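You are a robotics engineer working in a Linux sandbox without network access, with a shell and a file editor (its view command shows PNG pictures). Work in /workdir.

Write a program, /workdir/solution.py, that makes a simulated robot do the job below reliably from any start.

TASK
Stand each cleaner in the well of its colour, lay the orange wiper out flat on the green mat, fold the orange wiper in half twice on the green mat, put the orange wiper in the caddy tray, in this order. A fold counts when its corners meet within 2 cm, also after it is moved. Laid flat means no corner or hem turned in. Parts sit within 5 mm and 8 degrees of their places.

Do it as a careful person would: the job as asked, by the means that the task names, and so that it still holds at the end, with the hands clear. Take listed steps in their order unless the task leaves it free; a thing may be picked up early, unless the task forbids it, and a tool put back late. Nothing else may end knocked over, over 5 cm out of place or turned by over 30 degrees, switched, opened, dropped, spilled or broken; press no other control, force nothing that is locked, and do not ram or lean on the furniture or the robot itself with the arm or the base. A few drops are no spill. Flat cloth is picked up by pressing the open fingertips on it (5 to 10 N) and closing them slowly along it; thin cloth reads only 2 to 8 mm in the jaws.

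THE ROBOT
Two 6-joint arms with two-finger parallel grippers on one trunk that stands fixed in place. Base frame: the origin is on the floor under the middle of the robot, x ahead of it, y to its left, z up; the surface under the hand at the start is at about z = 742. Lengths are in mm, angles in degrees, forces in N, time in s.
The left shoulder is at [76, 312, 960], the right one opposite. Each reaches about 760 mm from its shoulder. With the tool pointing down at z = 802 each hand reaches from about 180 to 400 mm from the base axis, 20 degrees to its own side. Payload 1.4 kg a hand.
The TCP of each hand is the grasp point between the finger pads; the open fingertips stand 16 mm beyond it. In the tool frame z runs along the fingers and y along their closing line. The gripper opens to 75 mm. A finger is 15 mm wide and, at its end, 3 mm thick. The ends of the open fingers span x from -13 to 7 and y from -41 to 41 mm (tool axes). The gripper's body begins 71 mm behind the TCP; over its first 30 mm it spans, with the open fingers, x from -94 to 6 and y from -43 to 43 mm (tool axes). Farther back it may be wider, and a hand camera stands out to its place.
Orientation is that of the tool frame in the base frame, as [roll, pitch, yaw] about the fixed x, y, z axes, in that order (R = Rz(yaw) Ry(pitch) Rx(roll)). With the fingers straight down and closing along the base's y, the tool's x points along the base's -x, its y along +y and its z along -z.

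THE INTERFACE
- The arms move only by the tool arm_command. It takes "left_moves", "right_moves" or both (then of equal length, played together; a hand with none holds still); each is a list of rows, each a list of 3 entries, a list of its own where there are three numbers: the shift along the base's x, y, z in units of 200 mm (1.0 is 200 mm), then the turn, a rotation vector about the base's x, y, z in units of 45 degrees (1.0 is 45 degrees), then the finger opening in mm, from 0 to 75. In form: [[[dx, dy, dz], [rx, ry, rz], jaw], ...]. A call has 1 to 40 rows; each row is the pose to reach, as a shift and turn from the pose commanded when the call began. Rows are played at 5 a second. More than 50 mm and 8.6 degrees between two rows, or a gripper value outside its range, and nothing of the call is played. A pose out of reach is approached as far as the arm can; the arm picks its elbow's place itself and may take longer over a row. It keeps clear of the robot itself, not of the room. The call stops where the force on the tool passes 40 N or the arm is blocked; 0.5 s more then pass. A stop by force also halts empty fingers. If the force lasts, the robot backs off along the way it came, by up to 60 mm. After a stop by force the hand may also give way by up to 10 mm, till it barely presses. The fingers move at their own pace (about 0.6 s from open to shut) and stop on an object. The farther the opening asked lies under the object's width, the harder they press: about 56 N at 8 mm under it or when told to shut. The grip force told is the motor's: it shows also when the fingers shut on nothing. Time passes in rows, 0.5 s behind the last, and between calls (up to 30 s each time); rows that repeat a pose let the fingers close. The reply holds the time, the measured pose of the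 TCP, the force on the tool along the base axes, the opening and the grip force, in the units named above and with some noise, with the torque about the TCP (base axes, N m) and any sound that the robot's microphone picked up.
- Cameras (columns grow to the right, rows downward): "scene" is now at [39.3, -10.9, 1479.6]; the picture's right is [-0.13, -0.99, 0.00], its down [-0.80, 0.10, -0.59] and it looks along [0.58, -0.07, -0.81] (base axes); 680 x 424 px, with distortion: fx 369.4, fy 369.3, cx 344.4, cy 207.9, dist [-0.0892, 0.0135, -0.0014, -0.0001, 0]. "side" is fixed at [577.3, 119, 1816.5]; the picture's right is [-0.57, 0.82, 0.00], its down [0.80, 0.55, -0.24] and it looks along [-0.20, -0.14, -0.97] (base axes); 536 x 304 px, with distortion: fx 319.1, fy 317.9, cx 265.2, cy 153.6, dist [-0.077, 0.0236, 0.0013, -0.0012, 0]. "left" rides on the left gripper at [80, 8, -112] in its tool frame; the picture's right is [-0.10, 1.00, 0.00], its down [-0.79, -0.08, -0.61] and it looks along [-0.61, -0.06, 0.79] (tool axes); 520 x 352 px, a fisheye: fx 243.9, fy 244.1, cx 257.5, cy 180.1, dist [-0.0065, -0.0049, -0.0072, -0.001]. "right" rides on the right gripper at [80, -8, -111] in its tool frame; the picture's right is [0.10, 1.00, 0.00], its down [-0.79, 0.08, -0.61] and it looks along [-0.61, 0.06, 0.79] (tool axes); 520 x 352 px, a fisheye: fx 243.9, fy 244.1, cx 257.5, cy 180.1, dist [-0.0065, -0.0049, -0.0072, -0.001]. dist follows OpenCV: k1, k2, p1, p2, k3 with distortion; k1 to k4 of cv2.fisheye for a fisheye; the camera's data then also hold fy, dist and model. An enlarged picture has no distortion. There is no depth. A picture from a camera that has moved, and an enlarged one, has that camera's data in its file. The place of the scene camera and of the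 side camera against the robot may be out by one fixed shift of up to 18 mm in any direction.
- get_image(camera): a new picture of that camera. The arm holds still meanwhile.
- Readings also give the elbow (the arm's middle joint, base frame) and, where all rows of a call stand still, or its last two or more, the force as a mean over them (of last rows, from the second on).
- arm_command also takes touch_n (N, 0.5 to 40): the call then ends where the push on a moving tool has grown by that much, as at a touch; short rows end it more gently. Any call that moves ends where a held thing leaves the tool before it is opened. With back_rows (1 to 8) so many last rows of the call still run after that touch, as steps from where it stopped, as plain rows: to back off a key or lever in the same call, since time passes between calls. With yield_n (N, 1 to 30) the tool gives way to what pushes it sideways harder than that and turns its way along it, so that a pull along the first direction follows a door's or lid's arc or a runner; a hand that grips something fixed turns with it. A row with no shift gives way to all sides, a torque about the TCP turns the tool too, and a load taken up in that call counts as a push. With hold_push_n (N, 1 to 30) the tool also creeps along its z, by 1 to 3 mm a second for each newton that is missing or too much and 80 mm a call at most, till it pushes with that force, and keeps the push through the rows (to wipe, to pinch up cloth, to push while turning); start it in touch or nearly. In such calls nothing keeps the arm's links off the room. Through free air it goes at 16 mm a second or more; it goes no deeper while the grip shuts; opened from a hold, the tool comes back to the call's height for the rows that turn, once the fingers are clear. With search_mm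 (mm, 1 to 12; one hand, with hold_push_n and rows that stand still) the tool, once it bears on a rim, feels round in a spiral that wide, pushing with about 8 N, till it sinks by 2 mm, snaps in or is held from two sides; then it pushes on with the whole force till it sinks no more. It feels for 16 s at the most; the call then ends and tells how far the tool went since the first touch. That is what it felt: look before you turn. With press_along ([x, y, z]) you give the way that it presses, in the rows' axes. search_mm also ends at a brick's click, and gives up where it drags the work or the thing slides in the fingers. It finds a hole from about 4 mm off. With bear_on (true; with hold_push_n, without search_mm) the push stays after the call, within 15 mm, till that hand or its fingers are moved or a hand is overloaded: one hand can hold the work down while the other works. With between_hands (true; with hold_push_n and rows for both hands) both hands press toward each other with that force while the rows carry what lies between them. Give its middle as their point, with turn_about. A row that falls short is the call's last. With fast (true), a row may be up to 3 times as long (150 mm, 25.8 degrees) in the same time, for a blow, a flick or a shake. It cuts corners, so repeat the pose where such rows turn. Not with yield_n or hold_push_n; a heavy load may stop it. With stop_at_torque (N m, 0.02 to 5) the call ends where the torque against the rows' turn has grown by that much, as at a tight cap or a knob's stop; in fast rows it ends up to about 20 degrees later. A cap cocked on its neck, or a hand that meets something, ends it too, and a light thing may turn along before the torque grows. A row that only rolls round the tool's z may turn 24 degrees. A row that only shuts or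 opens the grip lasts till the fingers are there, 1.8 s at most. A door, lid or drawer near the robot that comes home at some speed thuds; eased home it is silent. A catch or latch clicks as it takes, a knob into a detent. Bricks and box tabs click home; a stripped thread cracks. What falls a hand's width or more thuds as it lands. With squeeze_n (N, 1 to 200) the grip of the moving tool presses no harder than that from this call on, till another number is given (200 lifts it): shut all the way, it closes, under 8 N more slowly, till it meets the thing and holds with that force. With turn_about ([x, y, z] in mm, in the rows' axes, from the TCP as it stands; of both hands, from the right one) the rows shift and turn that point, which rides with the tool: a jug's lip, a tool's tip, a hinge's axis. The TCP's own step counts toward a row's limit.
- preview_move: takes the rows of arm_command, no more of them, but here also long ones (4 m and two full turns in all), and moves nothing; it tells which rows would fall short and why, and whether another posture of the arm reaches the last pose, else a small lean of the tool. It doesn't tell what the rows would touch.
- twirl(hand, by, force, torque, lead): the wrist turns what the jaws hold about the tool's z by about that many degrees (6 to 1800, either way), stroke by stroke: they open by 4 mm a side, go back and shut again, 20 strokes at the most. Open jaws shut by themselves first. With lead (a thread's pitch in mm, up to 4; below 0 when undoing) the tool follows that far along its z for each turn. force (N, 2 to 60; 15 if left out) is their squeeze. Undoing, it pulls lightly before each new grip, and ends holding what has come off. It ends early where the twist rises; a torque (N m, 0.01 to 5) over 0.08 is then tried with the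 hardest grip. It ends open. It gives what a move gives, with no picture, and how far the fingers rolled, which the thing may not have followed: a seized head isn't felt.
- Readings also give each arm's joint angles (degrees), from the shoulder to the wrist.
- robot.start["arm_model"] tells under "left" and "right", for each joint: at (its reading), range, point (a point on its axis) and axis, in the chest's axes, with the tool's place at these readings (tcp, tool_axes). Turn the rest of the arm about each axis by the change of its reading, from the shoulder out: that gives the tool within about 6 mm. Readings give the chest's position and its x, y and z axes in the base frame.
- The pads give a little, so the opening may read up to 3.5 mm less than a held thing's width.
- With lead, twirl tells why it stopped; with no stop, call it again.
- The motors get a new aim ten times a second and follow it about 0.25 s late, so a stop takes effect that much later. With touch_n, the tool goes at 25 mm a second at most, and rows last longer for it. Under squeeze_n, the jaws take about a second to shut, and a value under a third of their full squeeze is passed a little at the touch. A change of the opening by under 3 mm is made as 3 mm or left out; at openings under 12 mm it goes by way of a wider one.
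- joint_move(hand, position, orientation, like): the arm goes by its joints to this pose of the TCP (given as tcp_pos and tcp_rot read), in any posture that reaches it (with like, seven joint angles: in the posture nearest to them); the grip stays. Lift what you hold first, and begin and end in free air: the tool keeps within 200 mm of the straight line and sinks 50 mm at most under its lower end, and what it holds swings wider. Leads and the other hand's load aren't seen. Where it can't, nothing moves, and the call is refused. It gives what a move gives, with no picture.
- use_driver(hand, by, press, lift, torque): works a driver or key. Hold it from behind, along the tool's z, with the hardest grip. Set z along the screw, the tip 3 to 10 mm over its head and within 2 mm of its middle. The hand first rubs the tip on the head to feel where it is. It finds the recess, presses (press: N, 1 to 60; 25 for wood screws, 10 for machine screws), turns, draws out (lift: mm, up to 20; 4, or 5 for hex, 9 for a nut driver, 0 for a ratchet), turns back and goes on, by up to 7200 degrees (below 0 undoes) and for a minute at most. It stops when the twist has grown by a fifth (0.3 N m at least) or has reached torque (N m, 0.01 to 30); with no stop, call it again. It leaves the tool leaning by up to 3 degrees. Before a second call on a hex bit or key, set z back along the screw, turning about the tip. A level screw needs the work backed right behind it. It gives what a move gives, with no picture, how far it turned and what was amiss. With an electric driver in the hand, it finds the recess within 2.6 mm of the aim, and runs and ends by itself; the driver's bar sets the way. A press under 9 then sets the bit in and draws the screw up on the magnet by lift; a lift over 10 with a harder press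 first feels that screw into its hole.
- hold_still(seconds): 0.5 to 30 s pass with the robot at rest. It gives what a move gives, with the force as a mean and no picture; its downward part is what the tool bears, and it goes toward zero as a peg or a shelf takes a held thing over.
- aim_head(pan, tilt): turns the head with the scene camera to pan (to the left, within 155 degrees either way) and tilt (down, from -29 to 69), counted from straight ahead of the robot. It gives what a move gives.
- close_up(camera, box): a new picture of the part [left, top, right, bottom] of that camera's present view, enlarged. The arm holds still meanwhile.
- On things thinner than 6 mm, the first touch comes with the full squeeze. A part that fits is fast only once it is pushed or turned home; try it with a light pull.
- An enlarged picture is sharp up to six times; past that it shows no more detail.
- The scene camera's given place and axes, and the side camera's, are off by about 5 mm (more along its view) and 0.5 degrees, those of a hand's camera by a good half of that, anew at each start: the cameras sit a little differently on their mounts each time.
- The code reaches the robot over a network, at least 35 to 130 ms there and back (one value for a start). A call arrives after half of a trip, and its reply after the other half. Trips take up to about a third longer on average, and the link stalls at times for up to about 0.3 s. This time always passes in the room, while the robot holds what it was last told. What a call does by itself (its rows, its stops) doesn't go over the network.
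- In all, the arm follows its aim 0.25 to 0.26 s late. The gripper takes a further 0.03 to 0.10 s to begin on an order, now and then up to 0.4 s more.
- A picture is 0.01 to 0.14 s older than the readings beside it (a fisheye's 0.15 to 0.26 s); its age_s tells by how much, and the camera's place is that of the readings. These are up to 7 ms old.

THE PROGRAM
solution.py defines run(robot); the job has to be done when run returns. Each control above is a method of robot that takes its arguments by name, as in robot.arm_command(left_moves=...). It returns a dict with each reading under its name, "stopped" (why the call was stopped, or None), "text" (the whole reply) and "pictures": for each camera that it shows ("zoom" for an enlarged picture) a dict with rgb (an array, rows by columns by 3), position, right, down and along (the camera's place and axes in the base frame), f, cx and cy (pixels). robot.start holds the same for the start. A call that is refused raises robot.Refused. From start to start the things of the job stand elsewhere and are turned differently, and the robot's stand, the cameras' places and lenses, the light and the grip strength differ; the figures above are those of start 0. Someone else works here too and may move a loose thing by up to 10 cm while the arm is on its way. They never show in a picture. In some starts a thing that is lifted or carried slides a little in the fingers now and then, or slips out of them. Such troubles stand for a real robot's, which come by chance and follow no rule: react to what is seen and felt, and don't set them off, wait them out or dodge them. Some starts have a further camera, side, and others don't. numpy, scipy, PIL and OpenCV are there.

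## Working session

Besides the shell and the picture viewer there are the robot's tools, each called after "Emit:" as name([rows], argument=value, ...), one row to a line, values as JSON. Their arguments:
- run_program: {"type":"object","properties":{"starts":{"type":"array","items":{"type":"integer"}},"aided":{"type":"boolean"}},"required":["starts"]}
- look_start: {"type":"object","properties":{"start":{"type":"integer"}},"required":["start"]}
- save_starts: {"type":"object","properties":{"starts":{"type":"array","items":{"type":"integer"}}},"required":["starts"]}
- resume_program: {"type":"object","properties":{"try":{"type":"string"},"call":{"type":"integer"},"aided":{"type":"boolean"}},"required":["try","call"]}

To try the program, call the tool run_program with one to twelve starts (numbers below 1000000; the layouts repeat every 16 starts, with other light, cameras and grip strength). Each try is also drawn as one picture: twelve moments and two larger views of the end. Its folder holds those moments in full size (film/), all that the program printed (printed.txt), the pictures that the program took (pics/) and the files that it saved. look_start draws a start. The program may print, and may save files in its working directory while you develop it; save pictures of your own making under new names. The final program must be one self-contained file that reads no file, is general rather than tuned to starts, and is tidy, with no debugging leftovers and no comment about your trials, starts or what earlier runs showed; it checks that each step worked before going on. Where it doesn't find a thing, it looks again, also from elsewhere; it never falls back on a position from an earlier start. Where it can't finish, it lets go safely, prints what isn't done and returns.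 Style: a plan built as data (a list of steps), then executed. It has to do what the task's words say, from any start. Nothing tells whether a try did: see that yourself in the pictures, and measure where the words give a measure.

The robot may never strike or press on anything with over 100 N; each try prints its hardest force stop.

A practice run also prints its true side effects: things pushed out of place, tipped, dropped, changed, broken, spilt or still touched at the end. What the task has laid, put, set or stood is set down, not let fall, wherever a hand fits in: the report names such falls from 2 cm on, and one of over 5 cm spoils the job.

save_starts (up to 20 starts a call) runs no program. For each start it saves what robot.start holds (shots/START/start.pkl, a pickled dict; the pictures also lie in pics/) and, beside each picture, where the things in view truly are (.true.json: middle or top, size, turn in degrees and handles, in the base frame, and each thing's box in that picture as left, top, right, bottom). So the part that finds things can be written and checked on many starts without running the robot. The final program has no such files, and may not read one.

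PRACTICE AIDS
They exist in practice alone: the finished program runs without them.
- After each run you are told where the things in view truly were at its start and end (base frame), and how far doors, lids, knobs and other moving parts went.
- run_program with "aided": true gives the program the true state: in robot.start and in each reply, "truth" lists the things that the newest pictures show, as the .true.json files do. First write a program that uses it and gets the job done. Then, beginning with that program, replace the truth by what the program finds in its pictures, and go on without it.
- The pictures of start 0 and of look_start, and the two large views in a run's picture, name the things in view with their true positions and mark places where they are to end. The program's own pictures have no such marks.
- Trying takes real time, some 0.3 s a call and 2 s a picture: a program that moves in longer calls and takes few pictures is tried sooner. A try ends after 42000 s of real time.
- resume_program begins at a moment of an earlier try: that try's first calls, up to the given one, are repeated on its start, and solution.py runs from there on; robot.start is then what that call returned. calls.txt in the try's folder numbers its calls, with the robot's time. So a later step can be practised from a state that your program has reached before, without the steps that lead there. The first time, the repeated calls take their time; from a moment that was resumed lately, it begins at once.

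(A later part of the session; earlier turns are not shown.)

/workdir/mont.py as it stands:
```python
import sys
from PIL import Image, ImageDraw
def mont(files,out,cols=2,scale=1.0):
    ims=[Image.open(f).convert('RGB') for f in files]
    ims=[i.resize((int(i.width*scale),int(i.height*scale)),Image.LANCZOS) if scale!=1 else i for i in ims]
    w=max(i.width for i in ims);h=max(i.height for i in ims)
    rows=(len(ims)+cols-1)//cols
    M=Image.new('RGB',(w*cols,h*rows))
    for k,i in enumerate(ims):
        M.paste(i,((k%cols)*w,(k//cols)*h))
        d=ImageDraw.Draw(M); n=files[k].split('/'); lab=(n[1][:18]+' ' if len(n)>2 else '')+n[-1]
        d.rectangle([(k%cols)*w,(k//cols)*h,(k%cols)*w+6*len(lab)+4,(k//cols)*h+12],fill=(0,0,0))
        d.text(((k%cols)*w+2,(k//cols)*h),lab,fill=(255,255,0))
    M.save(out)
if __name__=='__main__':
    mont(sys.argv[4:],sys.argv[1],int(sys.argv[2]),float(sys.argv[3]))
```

```bash
cd /workdir && cat src/30_vision.py src/40_bench.py src/60_cloth.py
```

```text
# ------------------------------------------------------------------- seeing

# Hue from, hue to, least saturation and least brightness.
COLOURS = {"mat": (80, 185, 0.12, 0.14), "orange": (15, 36, 0.5, 0.14), "red": (-15, 15, 0.6, 0.14),
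           "blue": (195, 235, 0.45, 0.14), "green": (105, 160, 0.48, 0.14), "yellow": (35.5, 58, 0.52, 0.26)}


def hsv(rgb):
    shape = rgb.shape
    return cv2.cvtColor(np.float32(rgb).reshape(-1, 1, 3) / 255, cv2.COLOR_RGB2HSV).reshape(shape)


def coloured(rgb, colour):
    low, high, saturation, brightness = COLOURS[colour]
    hue, sat, value = np.moveaxis(hsv(rgb), -1, 0)
    return (abs(wrap(hue - (low + high) / 2)) < (high - low) / 2) & (sat > saturation) & (value > brightness)


def mask_of(picture, colour):
    smooth = cv2.GaussianBlur(np.float32(picture.rgb), (0, 0), 0.8)
    return ndimage.binary_opening(coloured(smooth, colour))


def largest(mask):
    labels, count = ndimage.label(mask)
    return labels == 1 + np.argmax(np.bincount(labels.ravel(), minlength=count + 2)[1:])


def outline(mask):
    contours = cv2.findContours(np.uint8(mask), cv2.RETR_EXTERNAL, cv2.CHAIN_APPROX_NONE)[0]
    return max(contours, key=len)[:, 0].astype(float) if contours else np.zeros((0, 2))


def mat_border(picture):
    """Pixels on the line between the mat and the bare table."""
    border = outline(largest(mask_of(picture, "mat")))
    if len(border) < 100:
        return border[:0]
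    normal = leftward(unit(np.roll(border, -3, axis=0) - np.roll(border, 3, axis=0)))
    across = border[:, None] + normal[:, None] * np.arange(-4, 4.1, 0.25)[:, None]
    rgb = sample(picture.rgb, across)
    grey = rgb.mean(axis=-1)
    dark, light = grey[:, :4].mean(axis=1), grey[:, -4:].mean(axis=1)
    good = (light > dark + 35) & (rgb[:, -1, 2] > 0.72 * light) & picture.inside(border, 5)
    share = np.clip((grey - dark[:, None]) / np.maximum(light - dark, 1)[:, None], 0, 1)
    return (border + normal * (4.125 - 0.25 * share.sum(axis=1))[:, None])[good]


def mat_misfit(origin, rays, centre, yaw):
    """By what angle, in mrad, each ray misses the border of the mat."""
    place = strike(origin, rays, MAT_Z)
    offset, axis = place - centre, toward(yaw)
    miss = np.maximum(abs(offset @ axis), abs(offset @ leftward(axis))) - MAT_SIZE / 2
    return 1000 * miss / length(at_height(place, MAT_Z) - origin)


def robust_fit(misses, start, scales, prior=lambda x: (), weight=1.0):
    """Least squares in which misses beyond each of the scales in turn count less and less."""
    def residuals(x, scale):
        miss = misses(x)
        return vec(weight * scale * np.sign(miss) * np.sqrt(np.log1p((miss / scale) ** 2)), prior(x))

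    for scale in scales:
        start = optimize.least_squares(residuals, start, args=(scale,), x_scale="jac", max_nfev=40).x
    return start


def finger_end(brightness, near):
    """The pixel place of the topmost point of the dark finger that ends near this pixel."""
    grid = near + np.stack(np.meshgrid(np.arange(-22, 22.1, 0.25), np.arange(-20, 32.1, 0.25)), axis=-1)
    patch = sample(brightness, grid)
    dark = np.percentile(patch, 6)
    finger = largest(patch < dark + 0.35 * (np.percentile(patch, 55) - dark))
    return grid[finger][:12].mean(axis=0)


# ---------------------------------------------------------------- the bench

class Bench:
    """What is known about the things on the table, and safe ways among them."""

    TILTS = [at_height(tilt * toward(way), 0) for tilt in (0, 5, 10, 15, 21, 28, 35, 42, 50, 58, 66, 75, 85)
             for way in np.arange(0, 360, 20 if tilt else 360)]
    SWIVELS = np.outer((-70, -50, -35, -20, -10, 0, 10, 20, 35, 50, 70), UP)
    BENDS = (turn(TILTS)[:, None] @ turn(SWIVELS)).reshape(-1, 3, 3)
    BEND_COST = np.hypot(length(TILTS)[:, None], 1.3 * length(SWIVELS)).ravel()

    # Other people's things, from the middle of the mat: how far ahead and to the left, half the size, and the top.
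    NEIGHBOURS = {"test box": (315, 890, (150, 400), 850), "contactor": (315, 960, (170, 400), 925),
                  "test chart": (350, 890, (110, 400), 1400), "shirts": (14, -800, (135, 405), 825)}

    def __init__(self, rig):
        self.rig = rig
        self.mat, self.mat_yaw, self.tray = None, 0.0, None
        self.things = dict(ROBOT_BODY)

    def on_mat(self, ahead, left):
        axis = toward(self.mat_yaw)
        return self.mat + np.multiply.outer(ahead, axis) + np.multiply.outer(left, leftward(axis))

    def obstacles(self, but=()):
        return [thing for name, thing in self.things.items() if name not in but]

    def cheapest(self, hand, poses, cost, body, walls=(), gap=12.0):
        """Of an array of poses, the one of least cost that leaves a gap from body to everything, or None."""
        order = np.argsort(cost)[:np.isfinite(cost).sum()]
        for part in np.split(order, np.arange(8, len(order), 64)):
            some = Pose(poses.pos[part], poses.rot[part])
            clear = np.minimum(self.rig.arms[hand].clearance(some, body, [*self.obstacles(), *walls]),
                               clearance(some, body[body[:, 2] < -35], [TABLE]))
            if np.any(clear > gap):
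                return Pose(*(field[np.argmax(clear > gap)] for field in some))
        return None

    def aloft(self, hand, tip, rot, room=9.0, walls=(), opening=20, after=None):
        """A pose with the fingertips at a point, turned from rot, and from the pose before, as little as can be."""
        poses = tip_pose(tip, self.BENDS @ rot)
        cost = self.BEND_COST + 15 * np.maximum(room - self.rig.arms[hand].room(poses), 0)
        if after is not None:
            cost = cost + 0.7 * length(turn_between(after.rot, poses.rot))
        cost[cost > cost.min() + 120] = np.inf
        choice = functools.partial(self.cheapest, hand, poses, cost, gripper_points(opening))
        pose = choice(walls) or choice(walls, gap=4) or choice(gap=4)
        if pose is None:
            raise Trouble(f"the {hand} hand has no room at {np.round(tip)}")
        return pose

    def risk(self, arm, poses, body, but):
        """How little room each of an array of poses leaves to the things on the table."""
        return np.maximum(28 - arm.clearance(poses, body, self.obstacles(but)), 0) ** 2

    def way_up(self, hand, pose, height, body, but):
        """The pose at a height to which a straight way from this pose is the safest, and its risk."""
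        arm, rise = self.rig.arms[hand], height - tip_of(pose)[2]
        if rise <= 0:
            return pose, 0.0
        shifts = at_height([back * toward(arm.bearing(pose.pos) + 180 + swerve) for swerve in (0, -45, 45)
                            for back in (0, 30, 60, 100, 140, 190, 240, -40, -80)], rise)
        ways = Pose(pose.pos + shifts[:, None] * np.linspace(0.125, 1, 8)[:, None], pose.rot)
        reached = arm.room(ways).min(axis=1) > min(arm.room(pose), 5) - 1
        if not reached.any():
            return self.aloft(hand, at_height(tip_of(pose), height), pose.rot, 4), 300.0
        risk = (self.risk(arm, Pose(ways.pos[reached], pose.rot), body, but).sum(axis=1)
                + 0.3 * length(shifts[reached, :2]))
        return shifted(pose, shifts[reached][np.argmin(risk)]), risk.min()

    def route(self, hand, goal, load=(), but=()):
        """Waypoints that lead up, across and down to the goal, clear of everything."""
        arm, now = self.rig.arms[hand], self.rig.pose(hand)
        body = np.vstack([gripper_points(60), *load])
        best = np.inf, None
        for height in range(820, 1011, 20):
            (first, up), (last, down) = (self.way_up(hand, pose, height, body, but) for pose in (now, goal))
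            for draw in (0, 35, 70, 115, 170):
                across = arm.swing_to(first, last, draw)
                way = stacked(across[:-1])
                lacks = np.maximum([30 - clearance(way, body, [TABLE]), 5 * (3 - arm.room(way))], 0) ** 2
                risk = 2 * (self.risk(arm, way, body, but).sum() + lacks.sum()) + up + down + height - 820 + draw / 2
                if risk < best[0]:
                    best = risk, [first] + across + [goal]
                if best[0] <= height - 800 + draw / 2:
                    break
            if best[0] <= height - 800:
                break
        return best[1]

    def travel(self, goals, jaws=None):
        """Bring the hands to their goals, one after the other."""
        rig = self.rig
        for hand, goal in goals.items():
            other, things = rig.pose(OTHER[hand]), self.things
            self.things = {**things, **dict(enumerate(rig.arms[OTHER[hand]].limbs(other))),
                           "other hand": Cloud(placed(other, gripper_points(rig.jaw[OTHER[hand]])))}
            route, self.things = self.route(hand, goal), things
            rig.move({hand: route}, jaws=jaws)

    def park(self, *hands):
        """Raise the hands and draw them aside, out of the scene camera's way."""
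        self.travel({hand: Pose(vec(300, 490 * SIDE[hand], 960), tool(0, 0)) for hand in hands})

    def find_mat(self):
        """Turn the head to the mat, find its place and level the scene camera on it."""
        rig = self.rig
        picture = Picture(rig.lenses["scene"])
        for pan in (None, 0, -35, 35):
            if pan is not None:
                rig.call("aim_head", pan=pan, tilt=58)
                picture = rig.look("scene")
            border = mat_border(picture)
            if len(border) > 100:
                break
        else:
            raise Trouble("the green mat is not to be seen")
        rough = np.median(picture.places(border, MAT_Z), axis=0)
        rig.call("aim_head", pan=float(heading(rough + [100, 100])), tilt=58)
        picture = rig.look("scene")
        rays = picture.rays(mat_border(picture))
        centre, _, yaw = cv2.minAreaRect(np.float32(strike(picture.pos, rays, MAT_Z)))

        def misses(x):
            return mat_misfit(picture.pos + UP * x[3], rays @ turn(vec(x[4:], 0)).T, x[:2], x[2])

        x = robust_fit(misses, vec(centre, wrap(yaw, 90), 0, 0, 0), (20, 1.5), lambda x: vec(x[3] / 30, x[4:] * 3))
        if np.median(abs(misses(x))) > 1.5:
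            raise Trouble("the green mat does not have the outline it should")
        self.mat, self.mat_yaw = x[:2], x[2]
        rig.scene_error = Pose(UP * x[3], turn(vec(x[4:], 0)))
        for name, (ahead, left, half, top) in self.NEIGHBOURS.items():
            self.things[name] = Block(self.on_mat(ahead, left), self.mat_yaw, half, TABLE_Z, top)

    def true_arm(self, hand):
        """Find how far a hand lies from its readings, by its camera's views of the mat and of its own fingers."""
        rig, arm, views, brightness = self.rig, self.rig.arms[hand], [], 0
        for swerve, lean, height in ((55, 25, 930), (35, -5, 990), (5, 32, 935), (-10, 0, 930),
                                     (-35, 25, 990), (-60, 0, 950)):
            azimuth = arm.bearing(self.mat) + swerve * SIDE[hand]
            back = min((height - 640) * np.tan(np.radians(lean + 24)) - 90, 160)
            spot = self.mat - back * toward(azimuth)
            spot[0] = np.clip(spot[0], 270 + lean, 450)
            self.travel({hand: self.aloft(hand, at_height(spot, height), tool(azimuth, lean))}, {hand: 75})
            picture = Picture(rig.call("get_image", camera=hand)["pictures"][hand])
            brightness = np.maximum(brightness, picture.rgb.max(axis=-1))
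            border = mat_border(picture)[::3]
            if len(border) > 40:
                views.append((rig.reading(hand), rig.mount(hand, picture), picture.rays(border) @ picture.rot))
        if len(views) < 3:
            raise Trouble(f"the {hand} hand's camera does not show the mat")
        picture.pos, picture.rot = mount = rig.mount(hand, picture)
        ends = np.array([vec(5, side * (rig.width(hand) / 2 + 2.5), 16) for side in (-1, 1)])
        seen = np.array([finger_end(brightness, near) for near in picture.pixels(ends)])
        KEEP('calib_' + hand, dict(views=views, brightness=brightness, picture=picture.__dict__, ends=ends, seen=seen, mat=self.mat, yaw=self.mat_yaw))

        def misses(x):
            arm.errors = Arm.USUAL_ERRORS + x * Arm.ERROR_SPREAD
            cameras = [(arm.camera(read, mount), rays) for read, mount, rays in views]
            return vec(*[mat_misfit(eye.pos, rays @ eye.rot.T, self.mat, self.mat_yaw) for eye, rays in cameras])

        def prior(x):
            errors = x * Arm.ERROR_SPREAD
            picture.pos, picture.rot = mount.pos + errors[14:], turn(errors[11:14]) @ mount.rot
            return vec(x, (picture.pixels(ends) - seen).ravel() / 0.7)

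        x = robust_fit(misses, np.zeros(len(Arm.ERROR_SPREAD)), (60, 15, 4), prior, weight=1 / 12)
        LOG(hand, len(views), 'errors', x, np.median(abs(misses(x))))
        if np.median(abs(misses(x))) > 4:
            raise Trouble(f"the {hand} hand's pictures do not agree with its readings")
        self.park(hand)


# ---------------------------------------------------------------- the wiper

# Where and how to set the fingertips down. The hand's azimuth may be off by about play, or by a whole period.
# With sweep 0 the fingers meet at the spot; with 1 or -1 the one to the left or right stays there, and the other,
# lowered by a roll of the hand, comes to it.
Hold = namedtuple("Hold", "spot azimuth play opening sweep lean period roll", defaults=(56, 0, 0, 180, 0))
Stance = namedtuple("Stance", "pose opening shift")


class Outline:
    """The wiper's outline on the table, anticlockwise, a point every 2 mm."""

    def __init__(self, points):
        points = ndimage.gaussian_filter1d(points, 1.0, axis=0, mode="wrap")
        if cv2.contourArea(np.float32(points), True) < 0:
            points = points[::-1]
        closed = np.vstack([points, points[:1]])
        walked = np.cumsum(vec(0, length(np.diff(closed, axis=0))))
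        steps = np.arange(0, walked[-1], 2.0)
        self.points = np.stack([np.interp(steps, walked, closed[:, k]) for k in (0, 1)], axis=-1)
        self.share = cv2.contourArea(np.float32(self.points)) / WIPER_SIZE ** 2
        self.middle = self.points.mean(axis=0)
        self.bend = self.turning(15)

    def __getitem__(self, k):
        return self.points[k % len(self.points)]

    def turning(self, span):
        """By how many degrees the outline turns at each of its points."""
        k = np.arange(len(self.points))
        return wrap(heading(self[k + span] - self[k]) - heading(self[k] - self[k - span]))

    def inward(self, k):
        return unit(leftward(unit(self[k + 18] - self[k]) - unit(self[k - 18] - self[k])))

    def vertex(self, k):
        """Where the two hems that end near point k meet, and the ways in which they leave it."""
        (a, onward), (b, backward) = [self.line(k + way * np.arange(6, 28)) for way in (1, -1)]
        meet = a + onward * ((b - a) @ leftward(backward)) / (onward @ leftward(backward) or 1e-9)
        return (meet if length(meet - self[k]) < 8 else self[k]), onward, backward

    def line(self, indices):
        points = self[indices]
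        way = np.linalg.svd(points - points.mean(axis=0))[2][0]
        return points.mean(axis=0), way * np.sign(way @ (points[-1] - points[0]))

    def corners(self):
        """The places where the outline comes to a point, each with how far it is from a clean right angle."""
        peaks = (self.bend == ndimage.maximum_filter1d(self.bend, 25, mode="wrap")) & (self.bend > 45)
        flaw = 0.6 * abs(self.bend - 90) + 0.7 * np.maximum(65 - self.turning(5), 0)
        return [(k, flaw[k]) for k in np.flatnonzero(peaks)]

    def straight_from(self, k, way):
        """The far end of the nearly straight stretch that runs from point k one way, and its worth."""
        best = (-np.inf, k)
        for count in range(40, 175):
            end = (k + way * count) % len(self.points)
            chord = self[end] - self[k]
            bulge = abs((self[k + way * np.arange(count)] - self[k]) @ leftward(unit(chord))).max()
            if length(chord) > WIPER_SIZE + 12 or bulge > 36:
                break
            best = max(best, (length(chord) - 4 * bulge + 0.6 * min(self.bend[end], 90), end))
        return best[::-1]

    def quad(self, ahead):
        """Where the lines along its four sides meet, seen toward ahead: near right, far right, far left, near left."""
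        yaw = ahead + wrap(cv2.minAreaRect(np.float32(self.points))[2] - ahead, 90)
        normals = toward(yaw + vec(180, 270, 0, 90))
        out = self.points @ normals.T
        nearest, lines = np.argmax(out - out.max(axis=0), axis=1), []
        for side, normal in enumerate(normals):
            points = self.points[nearest == side]
            along = points @ leftward(normal)
            points = points[abs(along - (along.max() + along.min()) / 2) < 0.42 * np.ptp(along) + 1]
            way, point = cv2.fitLine(np.float32(points), cv2.DIST_L1, 0, 0.01, 0.01).reshape(2, 2)
            normal = leftward(way) if abs(way @ normal) < 0.5 else normal
            lines.append(vec(normal, -normal @ point))
        meets = np.cross(lines, np.roll(lines, -1, axis=0))
        return meets[:, :2] / meets[:, 2:]

    def nearest(self, place):
        return self.points[np.argmin(length(self.points - place[..., None, :]), axis=-1)]


class Wiper:
    """Seeing, pinching and carrying the orange wiper."""

    def __init__(self, bench):
        self.bench, self.rig = bench, bench.rig

    def outline(self):
        area = at_height(self.bench.on_mat(vec(-215, -215, 260, 260), vec(-380, 260, -380, 260)), MAT_Z)
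        picture = self.rig.look_at("scene", area)
        points = picture.places(outline(largest(mask_of(picture, "orange"))), MAT_Z + 3)
        if len(points) < 40:
            raise Trouble("the wiper is not to be seen")
        SEEN(self, picture, Outline(points))  #dev
        return Outline(points)

    def stance(self, hand, hold, walls=()):
        """The way, nearest to the one wished for, to set both fingertips on the table; or None."""
        turns, tips = (grid.ravel() for grid in np.meshgrid(np.arange(-180, 180, 5.0), np.arange(-35, 36, 5.0)))
        off = wrap(turns, hold.period)
        staying = hold.sweep * toward(hold.azimuth + off + 90)
        rots = turn(at_height(-hold.roll * leftward(staying), 0)) @ tool(hold.azimuth + turns, hold.lean + tips)
        poses = tip_pose(at_height(hold.spot - hold.opening / 2 * staying, MAT_Z + 2), rots)
        room = self.rig.arms[hand].room(poses)
        cost = (abs(off) * 10 / hold.play + 1.5 * np.maximum(abs(off) - hold.play, 0) + 0.5 * abs(tips)
                + 0.1 * abs(wrap(hold.azimuth + turns) + 45 * SIDE[hand]) + 3 * np.maximum(min(12, 2 + hold.play) - room, 0))
        body = np.vstack([gripper_points(hold.opening) + [0, side * hold.opening / 2, 0] for side in {hold.sweep, -hold.sweep}])
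        pose = self.bench.cheapest(hand, poses, np.where(room > 4, cost, np.inf), body, walls)
        return pose and Stance(pose, hold.opening, at_height(hold.spot - tip_of(pose)[:2], 0))

    def stances(self, holds):
        walls = walls_between({hand: hold.spot for hand, hold in holds.items()})
        found = {hand: self.stance(hand, hold, walls[hand]) for hand, hold in holds.items()}
        if not all(found.values()):
            raise Trouble("the wiper lies where the hands have no room")
        return found

    def hover(self, stances, height=13):
        """Bring the fingertips to rest just above their spots."""
        self.bench.travel({hand: shifted(stance.pose, (height + 13) * UP) for hand, stance in stances.items()},
                          {hand: stance.opening for hand, stance in stances.items()})
        self.rig.settle({hand: shifted(stance.pose, height * UP) for hand, stance in stances.items()})

    def press(self, hands, force, rows=8, **options):
        self.rig.stand({hand: [self.rig.jaw[hand]] * rows for hand in hands},
                       hold_push_n=force, press_along=[0, 0, -1], **options)

    def rub(self, hand, shift, force=2):
        """Move a hand along the table while it presses on it."""
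        start, count = self.rig.reading(hand), 2 + int(length(shift) / 7)
        self.rig.play({hand: [shifted(start, vec(share * shift, 0)) for share in np.arange(1, count + 1) / count]},
                      hold_push_n=force, press_along=[0, 0, -1])

    def raise_hands(self, hands, height=30):
        self.rig.try_move({hand: shifted(self.rig.pose(hand), height * UP) for hand in hands}, step=15)

    def pinch(self, stances, height=13):
        """Press the open fingertips on the cloth, shut them and lift a little; tell whether all have cloth."""
        rig = self.rig
        self.hover(stances, height)
        self.press(stances, 6)
        for hand in stances: HAND(hand, f'down {tip_of(stances[hand].pose)}')  #dev
        for _ in range(3):
            jaws = {hand: vec(np.linspace(max(rig.width(hand), 7), 7, 7), 0, 0, 0) for hand in stances}
            tracks = {hand: [shifted(rig.reading(hand), stance.shift * (jaws[hand][0] - jaw) / stance.opening)
                             for jaw in jaws[hand]] for hand, stance in stances.items()}
            if not rig.play(tracks, jaws, hold_push_n=6, press_along=[0, 0, -1]):
                break
        for hand in stances: HAND(hand, 'shut')  #dev
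        self.raise_hands(stances)
        return self.holds(stances)

    def holds(self, hands=HANDS):
        return all(self.rig.jaw[hand] == 0 and self.rig.width(hand) > 0.8 for hand in hands)

    def lead(self, legs, step=30):
        """Lead the hands along; each leg tells for each of them where its fingertips are to be and its wished turn."""
        rig = self.rig
        routes = {hand: [rig.pose(hand)] for hand in legs[0]}
        for start, end in zip([{hand: Pose(rig.tip(hand), rig.pose(hand).rot) for hand in routes}] + legs, legs):
            count = 1 + int(max(max(length(end[hand].pos - start[hand].pos) / 70,
                                    length(turn_between(start[hand].rot, end[hand].rot)) / 20) for hand in routes))
            for share in np.arange(1, count + 1) / count:
                wishes = {hand: between(start[hand], end[hand], share) for hand in routes}
                walls, limbs = walls_between({hand: wish.pos for hand, wish in wishes.items()}), []
                for hand in sorted(routes, key=lambda hand: -wishes[hand].pos[0]):
                    routes[hand].append(self.bench.aloft(hand, *wishes[hand], walls=walls[hand] + limbs, opening=4,
                                                         after=routes[hand][-1]))
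                    limbs = rig.arms[hand].limbs(routes[hand][-1])
        rig.move({hand: route[1:] for hand, route in routes.items()}, step)

    def let_go(self, hands=HANDS):
        """Bring what the hands hold down to the mat, open them and draw them aside."""
        rig, bench = self.rig, self.bench
        laden = [hand for hand in hands if self.holds([hand])]
        if laden:
            middle = np.mean([rig.tip(hand) for hand in laden], axis=0)
            shift = (np.clip(middle[:2], bench.mat - 70, bench.mat + 70) - middle[:2]) * (middle[2] > MAT_Z + 60)
            with contextlib.suppress(Trouble):
                self.lead([{hand: Pose(at_height(rig.tip(hand)[:2] + shift, z), rig.pose(hand).rot) for hand in laden}
                           for z in (middle[2], MAT_Z + 20)])
        rig.stand({hand: [max(rig.jaw[hand], opening) for opening in (20, 40)] for hand in hands})
        bench.park(*sorted(hands, key=lambda hand: rig.tip(hand)[0]))
```

```bash
cd /workdir && cat src/70_spread.py src/80_fold.py dev/expQ.py dev/expP.py dev/cfg.py dev/setup.py
```

```text
class Spreader(Wiper):
    """Opening the crumpled wiper and laying it out flat."""

    def __init__(self, bench):
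        super().__init__(bench)
        self.last_held, self.mishaps = [], 0

    def target(self):
        """The place on the mat for the flat wiper, where both hands can work on it."""
        x, y = self.bench.mat
        return vec(max(375, x - 25), np.clip(-130, y - 35, y + 35))

    def drag(self, shape):
        """Lift the wiper by one end and draw it across the mat, so that a corner trails behind."""
        rig, (_, y) = self.rig, self.bench.mat
        free = (np.min([length(shape.points - place) for place in self.last_held], axis=0) if self.last_held
                else length(shape.points - shape.middle) - 0.5 * np.maximum(shape.points[:, 0] - shape.middle[0], 0))
        k = np.argmax(free + 0.3 * np.clip(shape.bend, 0, 90) - 2 * np.maximum(215 - shape.points[:, 0], 0)
                      - 2 * np.maximum(shape.points[:, 1] - y - 170, 0))
        hold = Hold(shape[k] + 20 * shape.inward(k), heading(shape.inward(k)) - 90, 60)
        if not self.pinch(self.stances({"right": hold})):
            self.last_held = [hold.spot]
            raise Trouble("the fingers have missed the wiper")
        leftwards = shape.middle[1] < y - 110
        path = ((-320, 420), (-210, 370), (160, 40), (172, 18)) if leftwards else ((170, 410), (60, 360), (-305, 40), (-320, 18))
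        rot = tool(azimuth_of(rig.pose("right")), 0)
        self.lead([{"right": Pose(tip, rot)} for tip in
                   [at_height(rig.tip("right"), 950)] + [vec(365, y + left, MAT_Z + up) for left, up in path[:1]]], 36)
        self.lead([{"right": Pose(vec(365, y + left, MAT_Z + up), rot)} for left, up in path[1:]], 36)
        self.last_held = [rig.tip("right")[:2]]
        self.let_go(["right"])

    @staticmethod
    def hold_at(shape, k, other, depth):
        """How to take the outline at point k, with the other hand at the place other."""
        along = unit(other - shape[k])
        if shape.bend[k] <= 45:
            return Hold(shape[k] + (8 + depth) * shape.inward(k) + 25 * (shape.bend[k] < -10) * along, heading(along), 45)
        corner, *hems = shape.vertex(k)
        side, held = sorted(hems, key=lambda hem: abs(hem @ along))
        corner = corner + depth * unit(side + held)
        if shape.share < 0.66:
            return Hold(corner + 14 * unit(side + held), heading(side + held) - 90, 30)
        return Hold(corner + 11 * held + 24 * side, heading(side) - 90, 12, opening=46, sweep=1)

    def pair(self, shape, depth):
        """Stances at the two points that are most likely the ends of one hem, or None."""
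        def freedom(k):
            return min([280] + [length(shape[k] - place) for place in self.last_held])

        found = []
        for (k, flaw), way in itertools.product(shape.corners(), (1, -1)):
            end, worth = shape.straight_from(k, way)
            skew = abs(wrap(heading(shape[end] - shape[k]) - 90, 180))
            found.append((0.3 * worth + 0.2 * freedom(k) + 0.12 * freedom(end) - flaw - 0.15 * skew, k, end))
        for score, k, end in sorted(found, reverse=True):
            holds = sorted([self.hold_at(shape, k, shape[end], depth), self.hold_at(shape, end, shape[k], depth)],
                           key=lambda hold: -hold.spot[1])
            span = holds[0].spot - holds[1].spot
            if score > 60 and length(span) > 95 and abs(heading(span) - 90) < 85:
                with contextlib.suppress(Trouble):
                    LOG('PAIR', score, span); MARK([h.spot for h in holds])  #dev
                    return self.stances(dict(zip(HANDS, holds)))
        return None

    def stretch(self):
        """Draw the hands apart till the cloth between them is taut; tell how far apart they are then."""
        rig = self.rig
        for rows in (8, 20, 20):
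            before = rig.tip("right")
            rig.stand({"right": [0] * rows}, hold_push_n=3, press_along=unit(at_height(before - rig.tip("left"), 0)).tolist())
            gap = length(rig.tip("right") - rig.tip("left"))
            LOG('stretch', length(rig.tip("right") - before), 'gap', gap)  #dev
            if not self.holds():
                raise Trouble("the wiper has slipped out of the fingers")
            if length(rig.tip("right") - before) < 2.2 * rows or gap > 380:
                break
        return gap

    def lay(self, stances):
        """Take the wiper up with both hands, let it hang open and draw it onto the mat."""
        rig, target = self.rig, self.target()
        if not self.pinch(stances):
            raise Trouble("the fingers have missed the wiper")
        span = rig.tip("left") - rig.tip("right")
        azimuth = azimuth_of(rig.pose("right")) + wrap(90 - heading(span))
        rots = {"left": tool(-85, 0), "right": tool(85 if azimuth > -10 else -85, 0)}

        def leg(x, gap, height):
            y = target[1] if gap > 220 else max(target[1], self.bench.mat[1] + 125 - gap / 2)
            return {hand: Pose(vec(x, y + SIDE[hand] * gap / 2, MAT_Z + height), rots[hand]) for hand in HANDS}

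        def drop(gap):
            return np.hypot(280, max(265 - gap, 0))

        self.lead([{hand: Pose(at_height(rig.tip(hand), MAT_Z + 120), tool(azimuth_of(rig.pose(hand)), 0)) for hand in HANDS},
                   leg(430, length(span) - 8, drop(length(span)) + 25)], 36)
        gap = self.stretch() - 3
        end = target[0] - 135 if gap > 220 else 262
        self.lead([leg(600, gap, drop(gap) + 10)], 25)
        rig.wait(0.8)
        self.lead([leg(545, gap, drop(gap) - 15), leg(end + 35, gap, 30), leg(end, gap, 13)], 26)
        self.last_held = [rig.tip(hand)[:2] for hand in HANDS]
        rig.try_move({hand: shifted(rig.pose(hand), vec(-18, 20 * SIDE[hand], 0)) for hand in HANDS}, 8, dict.fromkeys(HANDS, 16))
        self.bench.park(*HANDS)

    def is_flat(self):
        shape = self.outline()
        corners = shape.quad(0)
        hems = np.roll(corners, -1, axis=0) - corners
        LOG('sides', length(hems), 'cuts', length(shape.nearest(corners) - corners))  #dev
        return (shape.share > 0.94 and length(shape.middle - self.target()) < 55 and abs(heading(hems[0] - hems[2])) < 15
                and length(hems).min() > WIPER_SIZE - 13 and length(shape.nearest(corners) - corners).max() < 14)

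    def spread(self):
        """Make one move that brings the wiper nearer to lying flat."""
        shape = self.outline()
        stances = self.last_held and self.mishaps < 2 and self.pair(shape, 8 * self.mishaps)
        TAG('lay' if stances else 'drag')  #dev
        self.mishaps += 1
        if stances:
            self.lay(stances)
        else:
            self.drag(shape)
        self.mishaps = 0


class Folder(Spreader):
    """Folding the flat wiper and putting it in the tray.

    For each fold the hands lift the wiper along the line of the fold, so that its halves hang side by side, and
    draw it down onto the mat."""

    FIRST, SECOND = 72.0, 30.0  # the headings from the open ends to the crease, after each fold

    def lay_double(self, crease, way, run, drop, tilts, level=None, aside=0.0):
        """Lift the ridge that the hands hold, and lay it at crease with its flaps trailing behind it along way."""
        rig = self.rig
        level = level or {hand: Pose(rig.tip(hand), rig.pose(hand).rot) for hand in HANDS}
        middle = (level["left"].pos + level["right"].pos) / 2
        swivel = wrap(heading(way) + 90 - heading(level["left"].pos - middle))

        def leg(place, height, share=1.0, tilt=0.0):
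            spin = turn(share * swivel * UP)
            return {hand: Pose(at_height(place + (spin @ (pos - middle))[:2], MAT_Z + height),
                               turn(vec(tilt * leftward(way), 0)) @ spin @ rot) for hand, (pos, rot) in level.items()}

        self.lead([leg(middle[:2], height, 0) for height in (70, 160)], 22)
        self.lead([leg(middle[:2] + share * (crease - run * way - middle[:2]), 160, share, share * tilts[0])
                   for share in (0.25, 0.5, 0.75, 1)] + [leg(crease - run * way, drop + 8, 1, tilts[0])], 24)
        PEEK(self, 'hang', 'right')  #dev
        if not self.holds():
            raise Trouble("the wiper has slipped out of the fingers")
        self.lead([leg(crease - back * run * way, height, 1, np.interp(back, (0.2, 0.75), tilts[::-1]))
                   for back, height in ((0.85, drop - 12), (0.6, drop - 45), (0.25, 24), (0, 14))], 22)
        PEEK(self, 'laid', 'right')  #dev
        if aside:
            crease = crease + aside * leftward(way)
            self.lead([leg(crease, 14, 1, tilts[1])], 16)
            PEEK(self, 'aside', 'right')  #dev
        self.last_held = [rig.tip("left")[:2], crease]
        rig.stand(dict.fromkeys(HANDS, [15, 30]))
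        self.lead([leg(crease + 25 * way, 60, 1, tilts[1])], 25)
        self.bench.park(*HANDS)

    def fold_once(self):
        corners = self.outline().quad(0)
        right, left = corners[:2].mean(axis=0), corners[2:].mean(axis=0)
        along = unit(left - right)
        FLAPS(self, right, along)  #dev
        if not self.pinch(self.stances({hand: Hold(spot, heading(-along), 3, opening=52, period=360)
                                        for hand, spot in (("right", right + 10 * along), ("left", left - 10 * along))})):
            raise Trouble("the fingers have missed the wiper")
        y, way = self.bench.mat[1], toward(self.FIRST)
        self.lay_double(vec(384, np.clip(-135, y - 70, y + 58)) + 73 * way, way, 205, 131, (20, 35))

    def fold_again(self):
        """Pinch the crease and lift it till both open hems rise in an arch, where the other hand can shut on them."""
        rig, shape = self.rig, self.outline()
        corners = shape.quad(self.FIRST)
        hem, crease = shape.nearest(np.array([corners[[0, 3]].mean(axis=0), corners[1:3].mean(axis=0)]))
        along = unit(crease - hem)
        FLAPS(self, hem, along)  #dev
        waiting = self.stances({"right": Hold(hem + 16 * along, heading(along), 3, opening=52, lean=36, period=360)})
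        self.hover(waiting, 16)
        for depth in np.arange(3) * 3 + EDGE():
            spot = crease - depth * along
            if self.pinch(self.stances({"left": Hold(spot, heading(-along), 3, opening=54, lean=18, period=360)})):
                break
        else:
            raise Trouble("the fingers have missed the crease")
        ARCH(self, 'pinched', hem, along)  #dev
        for height in (72, 87, 102):
            tip = at_height(spot - (height - 56) / 2 * along, MAT_Z + height)
            poses = {"left": self.bench.aloft("left", tip, tool(heading(-along), 32), room=4, opening=4),
                     "right": shifted(waiting["right"].pose, 11 * UP)}
            rig.move(poses, step=10)
            rig.settle(poses)
            ARCH(self, 'arch', hem, along)  #dev
            rig.stand({"right": [0, 0]})
            ARCH(self, 'shut', hem, along)  #dev
            if 2.85 < rig.width("right") < 8:
                break
            rig.stand({"right": [52]})
        else:
            raise Trouble("the fingers do not get hold of both layers")
        tip, gap = rig.tip("left"), length(rig.tip("left") - rig.tip("right")) + 4
        level = {"left": Pose(tip, tool(heading(-along), 27)),
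                 "right": Pose(tip - vec(gap * along, 0), tool(heading(along), 30))}
        rig.move({hand: tip_pose(*pose) for hand, pose in level.items()}, step=12)
        y = self.bench.mat[1]
        self.lay_double(vec(430, np.clip(-105, y - 100, y + 68)), toward(self.SECOND), 205, 112, (0, 25), level, 60)

    def slide_flap(self, spot, way, distance):
        """Push the upper flap toward the crease, or draw it away from it."""
        rig = self.rig
        self.hover(self.stances({"right": Hold(spot, heading(way), 10, opening=70, period=360)}))
        self.press(["right"], 4, 6)
        start = rig.tip("right")
        for _ in range(3):
            missing = distance - (rig.tip("right") - start)[:2] @ way
            if missing * np.sign(distance) > 2:
                self.rub("right", (missing + 2 * np.sign(distance)) * way)
        LOG('slid', distance, rig.tip("right") - start)  #dev
        self.raise_hands(["right"])

    def stow(self):
        """Take the folded wiper by its crease and draw it over the rim into the tray."""
        rig, shape = self.rig, self.outline()
        corners = shape.quad(self.SECOND)
        crease, way = shape.nearest(corners[1:3].mean(axis=0)), leftward(unit(corners[1] - corners[2]))
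        hold = Hold(crease - 32 * way, heading(way) - 90, 5, opening=48, sweep=-1, lean=10, period=360, roll=3)
        if not self.pinch(self.stances({"left": hold}), 17):
            raise Trouble("the fingers have missed the crease")
        PEEK(self, 'taken', 'left')  #dev
        (tray, yaw), rot = self.bench.tray, rig.pose("left").rot
        swivel, across = wrap(yaw + 90 - heading(way)), toward(yaw + 90)
        start = tray + min((shape.middle - tray) @ across + 110, -150) * across
        legs = [(between(Pose(hold.spot, rot), Pose(start, turn(swivel * UP) @ rot), share), 28) for share in (0.5, 1)]
        legs += [(Pose(tray + left * across, legs[1][0].rot), height) for left, height in ((-125, 45), (-35, 48), (25, 30), (54, 16))]
        for (place, rot), height in legs:
            self.lead([{"left": Pose(at_height(place, MAT_Z + height), rot)}], 16)
            PEEK(self, 'tow', 'left')  #dev
        rig.stand({"left": [14, 26]})
        self.raise_hands(["left"], 50)
        self.bench.park("left")

def stagger(bench, way):
    c = TC(bench)[:, :2] @ way; return c[~_DEV['top']].mean() - c[_DEV['top']].mean()

def inspect(w, ahead, tag):
    rig, bench = w.rig, w.bench; TAG(tag); shape = w.outline(); q = shape.quad(ahead); way = leftward(unit(q[1] - q[2]))
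    LOG('sides', length(q - np.roll(q, -1, 0)), 'stagger', stagger(bench, way)); more = dict(q=q, top=_DEV['top'], off=bench.mat - TRUTH('green mat')['top'][:2])
    SHOT(rig.look_at('scene', at_height(q + .25 * (q - shape.middle), 745)), tag + '_scene', extra=more)
    for k in ((0, 3) if ahead == w.FIRST else (0,)):
        SHOT(rig.look_at('scene', at_height(q[k] + 45 * toward(np.arange(4) * 90), 745)), tag + f'_zoom{k}', extra=more)
    if ahead == w.SECOND:
        spot, az = q[0], heading(way) + 45
        bench.travel({'right': bench.aloft('right', at_height(spot + 35 * toward(az), MAT_Z + 40), tool(az, 45))}, {'right': 75}); rig.wait(.5)
        SHOT(rig.look_at('right', at_height(spot + 50 * toward(np.arange(4) * 90), 750)), tag + '_hand', extra=more); HAND('right'); bench.park('right')
    return shape, q, way

def true_flat(w):
    w.is_flat(); c = TC(w.bench)[:, :2]
    return TRUTH('orange wiper')['lies_open'] >= .97 and length(c - np.roll(c, 1, 0)).min() > 272 and length(c - np.roll(c, 2, 0)).min() > 390

def attempt(w, f):
    try: f(); return True
    except Trouble as e:
        LOG('TROUBLE', e); TAG('trouble')
        for h in HANDS: HAND(h, 'trouble')
        SHOT(w.rig.look('scene'), 'trouble'); w.let_go(); return False

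def cloth(bench, until):
    w = Folder(bench); rig = w.rig
    while rig.state['t'] < until:
        good = 0
        while rig.state['t'] < until:
            attempt(w, w.spread)
            if true_flat(w): LOG('FLAT'); break
            good += TRUTH('orange wiper')['lies_open'] >= .95
            if good >= 3: LOG('NEARLY FLAT'); break
        else: return
        if not attempt(w, w.fold_once): continue
        if not .42 < inspect(w, w.FIRST, 'half')[0].share < .58: continue
        if not attempt(w, w.fold_again): continue
        if not attempt(w, lambda: inspect(w, w.SECOND, 'quarter')): continue
        if rig.state['t'] > until - 220:
            attempt(w, w.stow); SHOT(rig.look_at('scene', at_height(bench.on_mat(-66, 325) + 130 * toward(np.arange(4) * 90), 750)), 'tray', extra=dict(mat=bench.mat)); DIST('tray', bench); return

def run2(robot):
    rig = Rig(robot); bench = Bench(rig); caddy = Caddy(bench)
    bench.park(*HANDS); bench.find_mat(); LOG('mat', bench.mat, bench.mat_yaw, rig.scene_error.pos, TRUTH('green mat')['top'])
    caddy.survey()
    for h in HANDS: bench.true_arm(h)
    save(rig, bench)
    for _ in range(4):
        try: caddy.fill()
        except Trouble as e:
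            LOG('TROUBLE', e); SHOT(rig.look('scene'), 'trouble')
            for h in HANDS: HAND(h, 'trouble'); SHOT(rig.look(h), 'trouble')
            bench.park(*HANDS)
        if caddy.is_full() or caddy.seated == set(caddy.rods): break
    LOG('SEATED', [c.colour for c in caddy.seated], 'row', caddy.row.middle - vec(bench.mat, 0), caddy.row.yaw)
    save(rig, bench); cloth(bench, rig.state['t'] + 700)

def stagger(bench, way):
    c = TC(bench)[:, :2] @ way; return c[~_DEV['top']].mean() - c[_DEV['top']].mean()

def inspect(w, ahead, tag):
    rig, bench = w.rig, w.bench; TAG(tag); shape = w.outline(); q = shape.quad(ahead); way = leftward(unit(q[1] - q[2]))
    LOG('sides', length(q - np.roll(q, -1, 0)), 'stagger', stagger(bench, way)); more = dict(q=q, top=_DEV['top'], off=bench.mat - TRUTH('green mat')['top'][:2])
    SHOT(rig.look_at('scene', at_height(q + .25 * (q - shape.middle), 745)), tag + '_scene', extra=more)
    spot, az = ((q[0] + q[3]) / 2, heading(way)) if ahead == w.FIRST else (q[0], heading(way) + 45)
    bench.travel({'right': bench.aloft('right', at_height(spot + 45 * toward(az), MAT_Z + 55), tool(az, 30))}, {'right': 75}); rig.wait(.5)
    SHOT(rig.look('right') if ahead == w.FIRST else rig.look_at('right', at_height(spot + 60 * toward(np.arange(4) * 90), 745)), tag + '_hand', extra=more)
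    return shape, q, way

def square(w, ahead, tag):
    shape, q, way = inspect(w, ahead, tag); s = stagger(w.bench, way)
    if 14 < abs(s) < 60:
        w.slide_flap((q[1] + q[2]) / 2 - (80 + s / 2) * way + (15 if ahead == w.SECOND else 0) * leftward(way), way, s); w.bench.park('right'); inspect(w, ahead, tag + '2')
    w.bench.park('right')

def folds(bench, stage=1):
    w = Folder(bench); rig = w.rig
    if stage <= 1: w.fold_once(); square(w, w.FIRST, 'half')
    if stage <= 2: w.fold_again(); square(w, w.SECOND, 'quarter')
    w.stow(); SHOT(rig.look_at('scene', at_height(bench.on_mat(-66, 325) + 130 * toward(np.arange(4) * 90), 750)), 'tray'); DIST('tray', bench)

def run2(robot):
    rig, bench, w = setup(robot); _DEV['limit'] = 520
    Spreader(bench).spread(); folds(bench)

def run2(robot):
    rig, bench, w = restore(robot, '/workdir/runs/013_start8')
    folds(bench)

def furnish(bench):
    for name, (ahead, left, half, top) in bench.NEIGHBOURS.items(): bench.things[name] = Block(bench.on_mat(ahead, left), 0, half, TABLE_Z, top)
    for c in CLEANERS: bench.things['seat ' + c.name] = Post(bench.on_mat(64, 327 + c.seat), c.radius, 744 + c.height)
    bench.things.pop('caddy', None); bench.tray = bench.on_mat(-66, 325), 0
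    for name, (ahead, left, half, top) in Caddy.PARTS.items(): bench.things[name] = Block(bench.on_mat(64 + ahead, 327 + left), 0, half, TABLE_Z, top)

def setup(robot):
    rig = Rig(robot); bench = Bench(rig); w = Wiper(bench)
    if 'green mat' not in _DEV.get('truth', {}):
        for t in robot.start.get('truth', []): _DEV.setdefault('truth', {})[t['name']] = t
    bench.park(*HANDS); bench.find_mat(); LOG('mat', bench.mat, bench.mat_yaw, rig.scene_error.pos, TRUTH('green mat')['top'])
    d = bench.mat - TRUTH('green mat')['top'][:2]
    furnish(bench)
    for n in ('contact cleaner can', 'alcohol bottle', 'swab tube', 'grease pen'):
        t = TRUTH(n)
        if t: bench.things[n] = Post(vec(t['centre'][:2]) + d, t['size'][0] / 2, t['foot_top_z'][1])
    for h in HANDS: bench.true_arm(h)
    save(rig, bench)
    return rig, bench, w

def save(rig, bench):
    _pickle.dump(dict(errors={h: rig.arms[h].errors for h in HANDS}, scene=tuple(rig.scene_error), mat=bench.mat, yaw=bench.mat_yaw, things={k: (type(v).__name__, tuple(v)) for k, v in bench.things.items()}, truth=_DEV['truth']), open('state.pkl', 'wb'))

def restore(robot, folder):
    for cam in ('scene', 'left', 'right'):
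        r = robot.get_image(camera=cam); robot.start.setdefault('pictures', {})[cam] = r['pictures'][cam]
        robot.start.update({k: v for k, v in r.items() if k != 'pictures'})
    rig = Rig(robot); bench = Bench(rig); w = Wiper(bench); s = _pickle.load(open(folder + '/state.pkl', 'rb'))
    for h in HANDS: rig.arms[h].errors = s['errors'][h]
    rig.scene_error = Pose(*s['scene']); bench.mat, bench.mat_yaw = s['mat'], s['yaw']; _DEV['truth'] = s['truth']; _DEV['rig'] = rig
    bench.things = {k: globals()[n](*v) for k, (n, v) in s['things'].items()}; furnish(bench)
    return rig, bench, w

def run(robot):
    try: run2(robot)
    except Trouble as e:
        LOG('TROUBLE', e)
        for h in HANDS: HAND(h, 'end')
    except Exception:
        import traceback; LOG('CRASH', traceback.format_exc()); print('CRASH')
```

```bash
cd /workdir && cat dev/devtools.py dev/last.sh dev/zz.py dev/st2.py; ls runs | tail -20; cat runs/042_start8/printed.txt | tail -30
```

```text
# ================================================================ DEV ONLY
import pickle as _pickle, time as _time, os as _os
from PIL import Image as _Image
np.set_printoptions(precision=1, suppress=True, linewidth=200)
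_DEV = dict(n=0, rig=None, t0=_time.time(), pics=0)
def LOG(*a):
    rig = _DEV['rig']
    with open('dev.log', 'a') as f:
        print(f"[{_DEV['n']} t{rig.state['t']:.0f}]" if rig else '', *[round(float(x), 1) if isinstance(x, (float, np.floating)) else x for x in a], file=f)
def TRUTH(name):
    return _DEV.setdefault('truth', {}).get(name)
def CLOTH(tag=''):
    t = TRUTH('orange wiper')
    if t: LOG(tag, 'CLOTH', np.array(t['own_corners']).astype(int).tolist(), 'top', t['top_z'], 'open', str(t['lies_open']))
    return t
def HAND(h, tag=''):
    rig = _DEV['rig']; s = rig.state
    LOG(tag, h, 'tip', rig.tip(h), 'az', heading(-leftward(rig.pose(h).rot[:2, 1])), 'lean', np.degrees(np.arcsin(-rig.pose(h).rot[2, 0])), 'F', s[h + '_ft_force'], 'w', s[h + '_width'], s[h + '_gripper_force'])
def SHOT(pic, tag, marks=(), lines=(), extra=None):
    _os.makedirs('my', exist_ok=True); _DEV['pics'] += 1
    name = f"my/{_DEV['pics']:03d}_{tag}"
    im = np.ascontiguousarray(pic.rgb.copy())
    for l in lines:
        cv2.polylines(im, [np.int32(pic.pixels(l).round())], False, (0, 255, 255), 1)
    for m in marks:
        cv2.drawMarker(im, tuple(int(v) for v in pic.pixels(np.asarray(m, float)).round()), (0, 0, 255), cv2.MARKER_CROSS, 9, 1)
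    _Image.fromarray(im).save(name + '.jpg', quality=88)
    rig = _DEV['rig']
    _pickle.dump(dict(pic={k: v for k, v in pic.__dict__.items() if k != 'rgb'}, png=cv2.imencode('.png', pic.rgb)[1], truth=dict(_DEV.get('truth', {})), n=_DEV['n'],
                      poses={h: tuple(rig.pose(h)) for h in HANDS}, widths={h: rig.width(h) for h in HANDS}, extra=_plain(extra)), open(name + '.pkl', 'wb'))
def TAG(t): _DEV['tag'] = t
def TC(bench): return np.array(TRUTH('orange wiper')['own_corners']) + vec(bench.mat - TRUTH('green mat')['top'][:2], 0)
def DIST(tag, bench):
    t = TRUTH('orange wiper')
    if not t: return
    c = TC(bench); LOG(tag, 'C', c.round().astype(int).tolist(), 'd', [int(length(c[i] - c[j])) for i, j in ((0, 1), (1, 2), (2, 3), (3, 0), (0, 2), (1, 3))], 'top', t['top_z'], 'open', str(t['lies_open']))
def SEEN(w, picture, shape):
    tag = _DEV.pop('tag', 'look')
    SHOT(picture, tag, marks=TC(w.bench) if TRUTH('orange wiper') else [], extra=dict(border=shape.points, mat=w.bench.mat, yaw=w.bench.mat_yaw))
    DIST(f'== {tag} {shape.share:.3f}', w.bench)
def PEEK(w, tag, hand): SHOT(w.rig.look(hand), tag); DIST(tag, w.bench); HAND(hand)
def ARCH(w, tag, a, u):
    SHOT(w.rig.look('right'), tag, extra=dict(a=a, u=u)); HAND('right', tag)
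    if TRUTH('orange wiper'): LOG('   rel', ((TC(w.bench) - w.rig.tip('right')) @ np.array([vec(u, 0), vec(leftward(u), 0), UP]).T).round().astype(int).tolist(), 'top', _DEV['top'])
def FLAPS(w, a, u):
    if TRUTH('orange wiper'): _DEV['top'] = (TC(w.bench)[:, :2] - a) @ leftward(u) > 0; LOG('flaps', (TC(w.bench)[:, :2] - a) @ leftward(u))
def EDGE(): return 3 + 3 * (START % 2)
def LIMIT(w):
    if w.rig.state['t'] > _DEV.get('limit', 1e9): raise RuntimeError('time limit')
def _plain(x):
    if isinstance(x, dict): return {k: _plain(v) for k, v in x.items()}
    if isinstance(x, (list, tuple)): return [_plain(v) for v in x]
    if isinstance(x, Picture): return _plain(x.__dict__)
    return x
def KEEP(name, data): _pickle.dump(_plain(data), open(name + '.pkl', 'wb'))
START = int(_os.getcwd().split('start')[-1].split('_')[0]) if 'start' in _os.getcwd() else 0
_call = Rig.call
def _devcall(self, control, **k):
    _DEV['rig'] = self
    for t in self.state.get('truth', []): _DEV.setdefault('truth', {})[t['name']] = t
    r = _call(self, control, **k); _DEV['n'] += 1
    for t in r.get('truth', []): _DEV.setdefault('truth', {})[t['name']] = t
    if r.get('stopped'): LOG('  stop:', r['stopped'][:150])
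    known = ('t:', 'left_', 'right_', 'left joints allow', 'right joints allow', 'chest', 'head pan', 'taken', 'stopped')
    odd = [l for l in r['text'].split('\n') if l and not l.startswith(known) and 'it has an f' not in l]
    if odd: LOG('  text:', ' | '.join(odd)[:300])
    return r
Rig.call = _devcall
def MARK(spots):
    import glob
    f = sorted(glob.glob('my/*.pkl'))[-1]; d = _pickle.load(open(f, 'rb')); d['extra']['spots'] = [np.array(s) for s in spots]; _pickle.dump(d, open(f, 'wb'))
def ERR(bench, cleaner, rod):
    t = TRUTH(cleaner.name); m = TRUTH('green mat')
    if not (t and m and rod): return ''
    return f"err {rod.top + rod.axis * cleaner.height / 2 - t['centre'] - vec(bench.mat - m['top'][:2], 0)} tilt {t['tilt']}"
#!/bin/bash
cd /workdir; R=$(ls -d runs/* | tail -1); echo $R; cut -c1-170 $R/dev.log | grep -v " up \|half corners\|quarter corners\|flat corners"; rm -f v/m.png; python mont.py v/m.png ${1:-4} ${2:-0.6} $R/my/*.jpg
# zz.py cols scale glob... : pictures with truth corners marked
import sys; sys.path.insert(0,'/workdir/dev')
from strip import *
cols,sc=int(sys.argv[1]),float(sys.argv[2]); tiles=[]
for f in [f for g in sys.argv[3:] for f in sorted(glob.glob(g))]:
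    p,d=loadshot(f); e=d['extra'] or {}; H=int(424*sc); k=H/p.rgb.shape[0]; W=int(H*1.3)
    im=cv2.resize(p.rgb,None,fx=k,fy=k,interpolation=cv2.INTER_AREA)
    if 'orange wiper' in d['truth']:
        mat=pickle.load(open(f.split('/my/')[0]+'/state.pkl','rb'))['mat'] if 'off' not in e and 'mat' not in e else e.get('mat')
        off=e['off'] if 'off' in e else mat-d['truth']['green mat']['top'][:2]
        for i,q in enumerate(p.pixels(np.array(d['truth']['orange wiper']['own_corners'])+vec(off,0))*k):
            cv2.circle(im,(int(q[0]),int(q[1])),2,[(255,0,0),(0,0,255),(120,0,0),(0,200,255)][i],-1)
    im=np.pad(im,((0,0),(W,W),(0,0))); x=(im.shape[1]-W)//2; im=np.ascontiguousarray(im[:H,x:x+W])
    cv2.putText(im,f.split('/')[1].split('start')[1]+' '+f.split('/')[-1][:-4],(2,11),0,.4,(255,255,255)); tiles.append(im)
grid([tiles],cols)
import sys; sys.path.insert(0,'/workdir/dev')
from strip import *
# st2.py run a:b scale tagregex [starts]
import re
run=sys.argv[1]; a,b=map(int,sys.argv[2].split(':')); scale=float(sys.argv[3])
starts=sys.argv[5:] or sorted((x.split('start')[1] for x in glob.glob(f'runs/{run}_start*')),key=int)
rows=[[topdown(f,scale,(-215,215,-240,230))[0] for f in [f for f in shots(run,s) if re.search(sys.argv[4],f[-16:])][a:b or None]] for s in starts]
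grid([r for r in rows if r],max(map(len,rows)))
034_start8
035_start8
036_start8
037_start8
038_start8
039_start8
040_start8
041_start8
042_start0
042_start1
042_start10
042_start11
042_start12
042_start14
042_start2
042_start3
042_start5
042_start6
042_start8
042_start9
```

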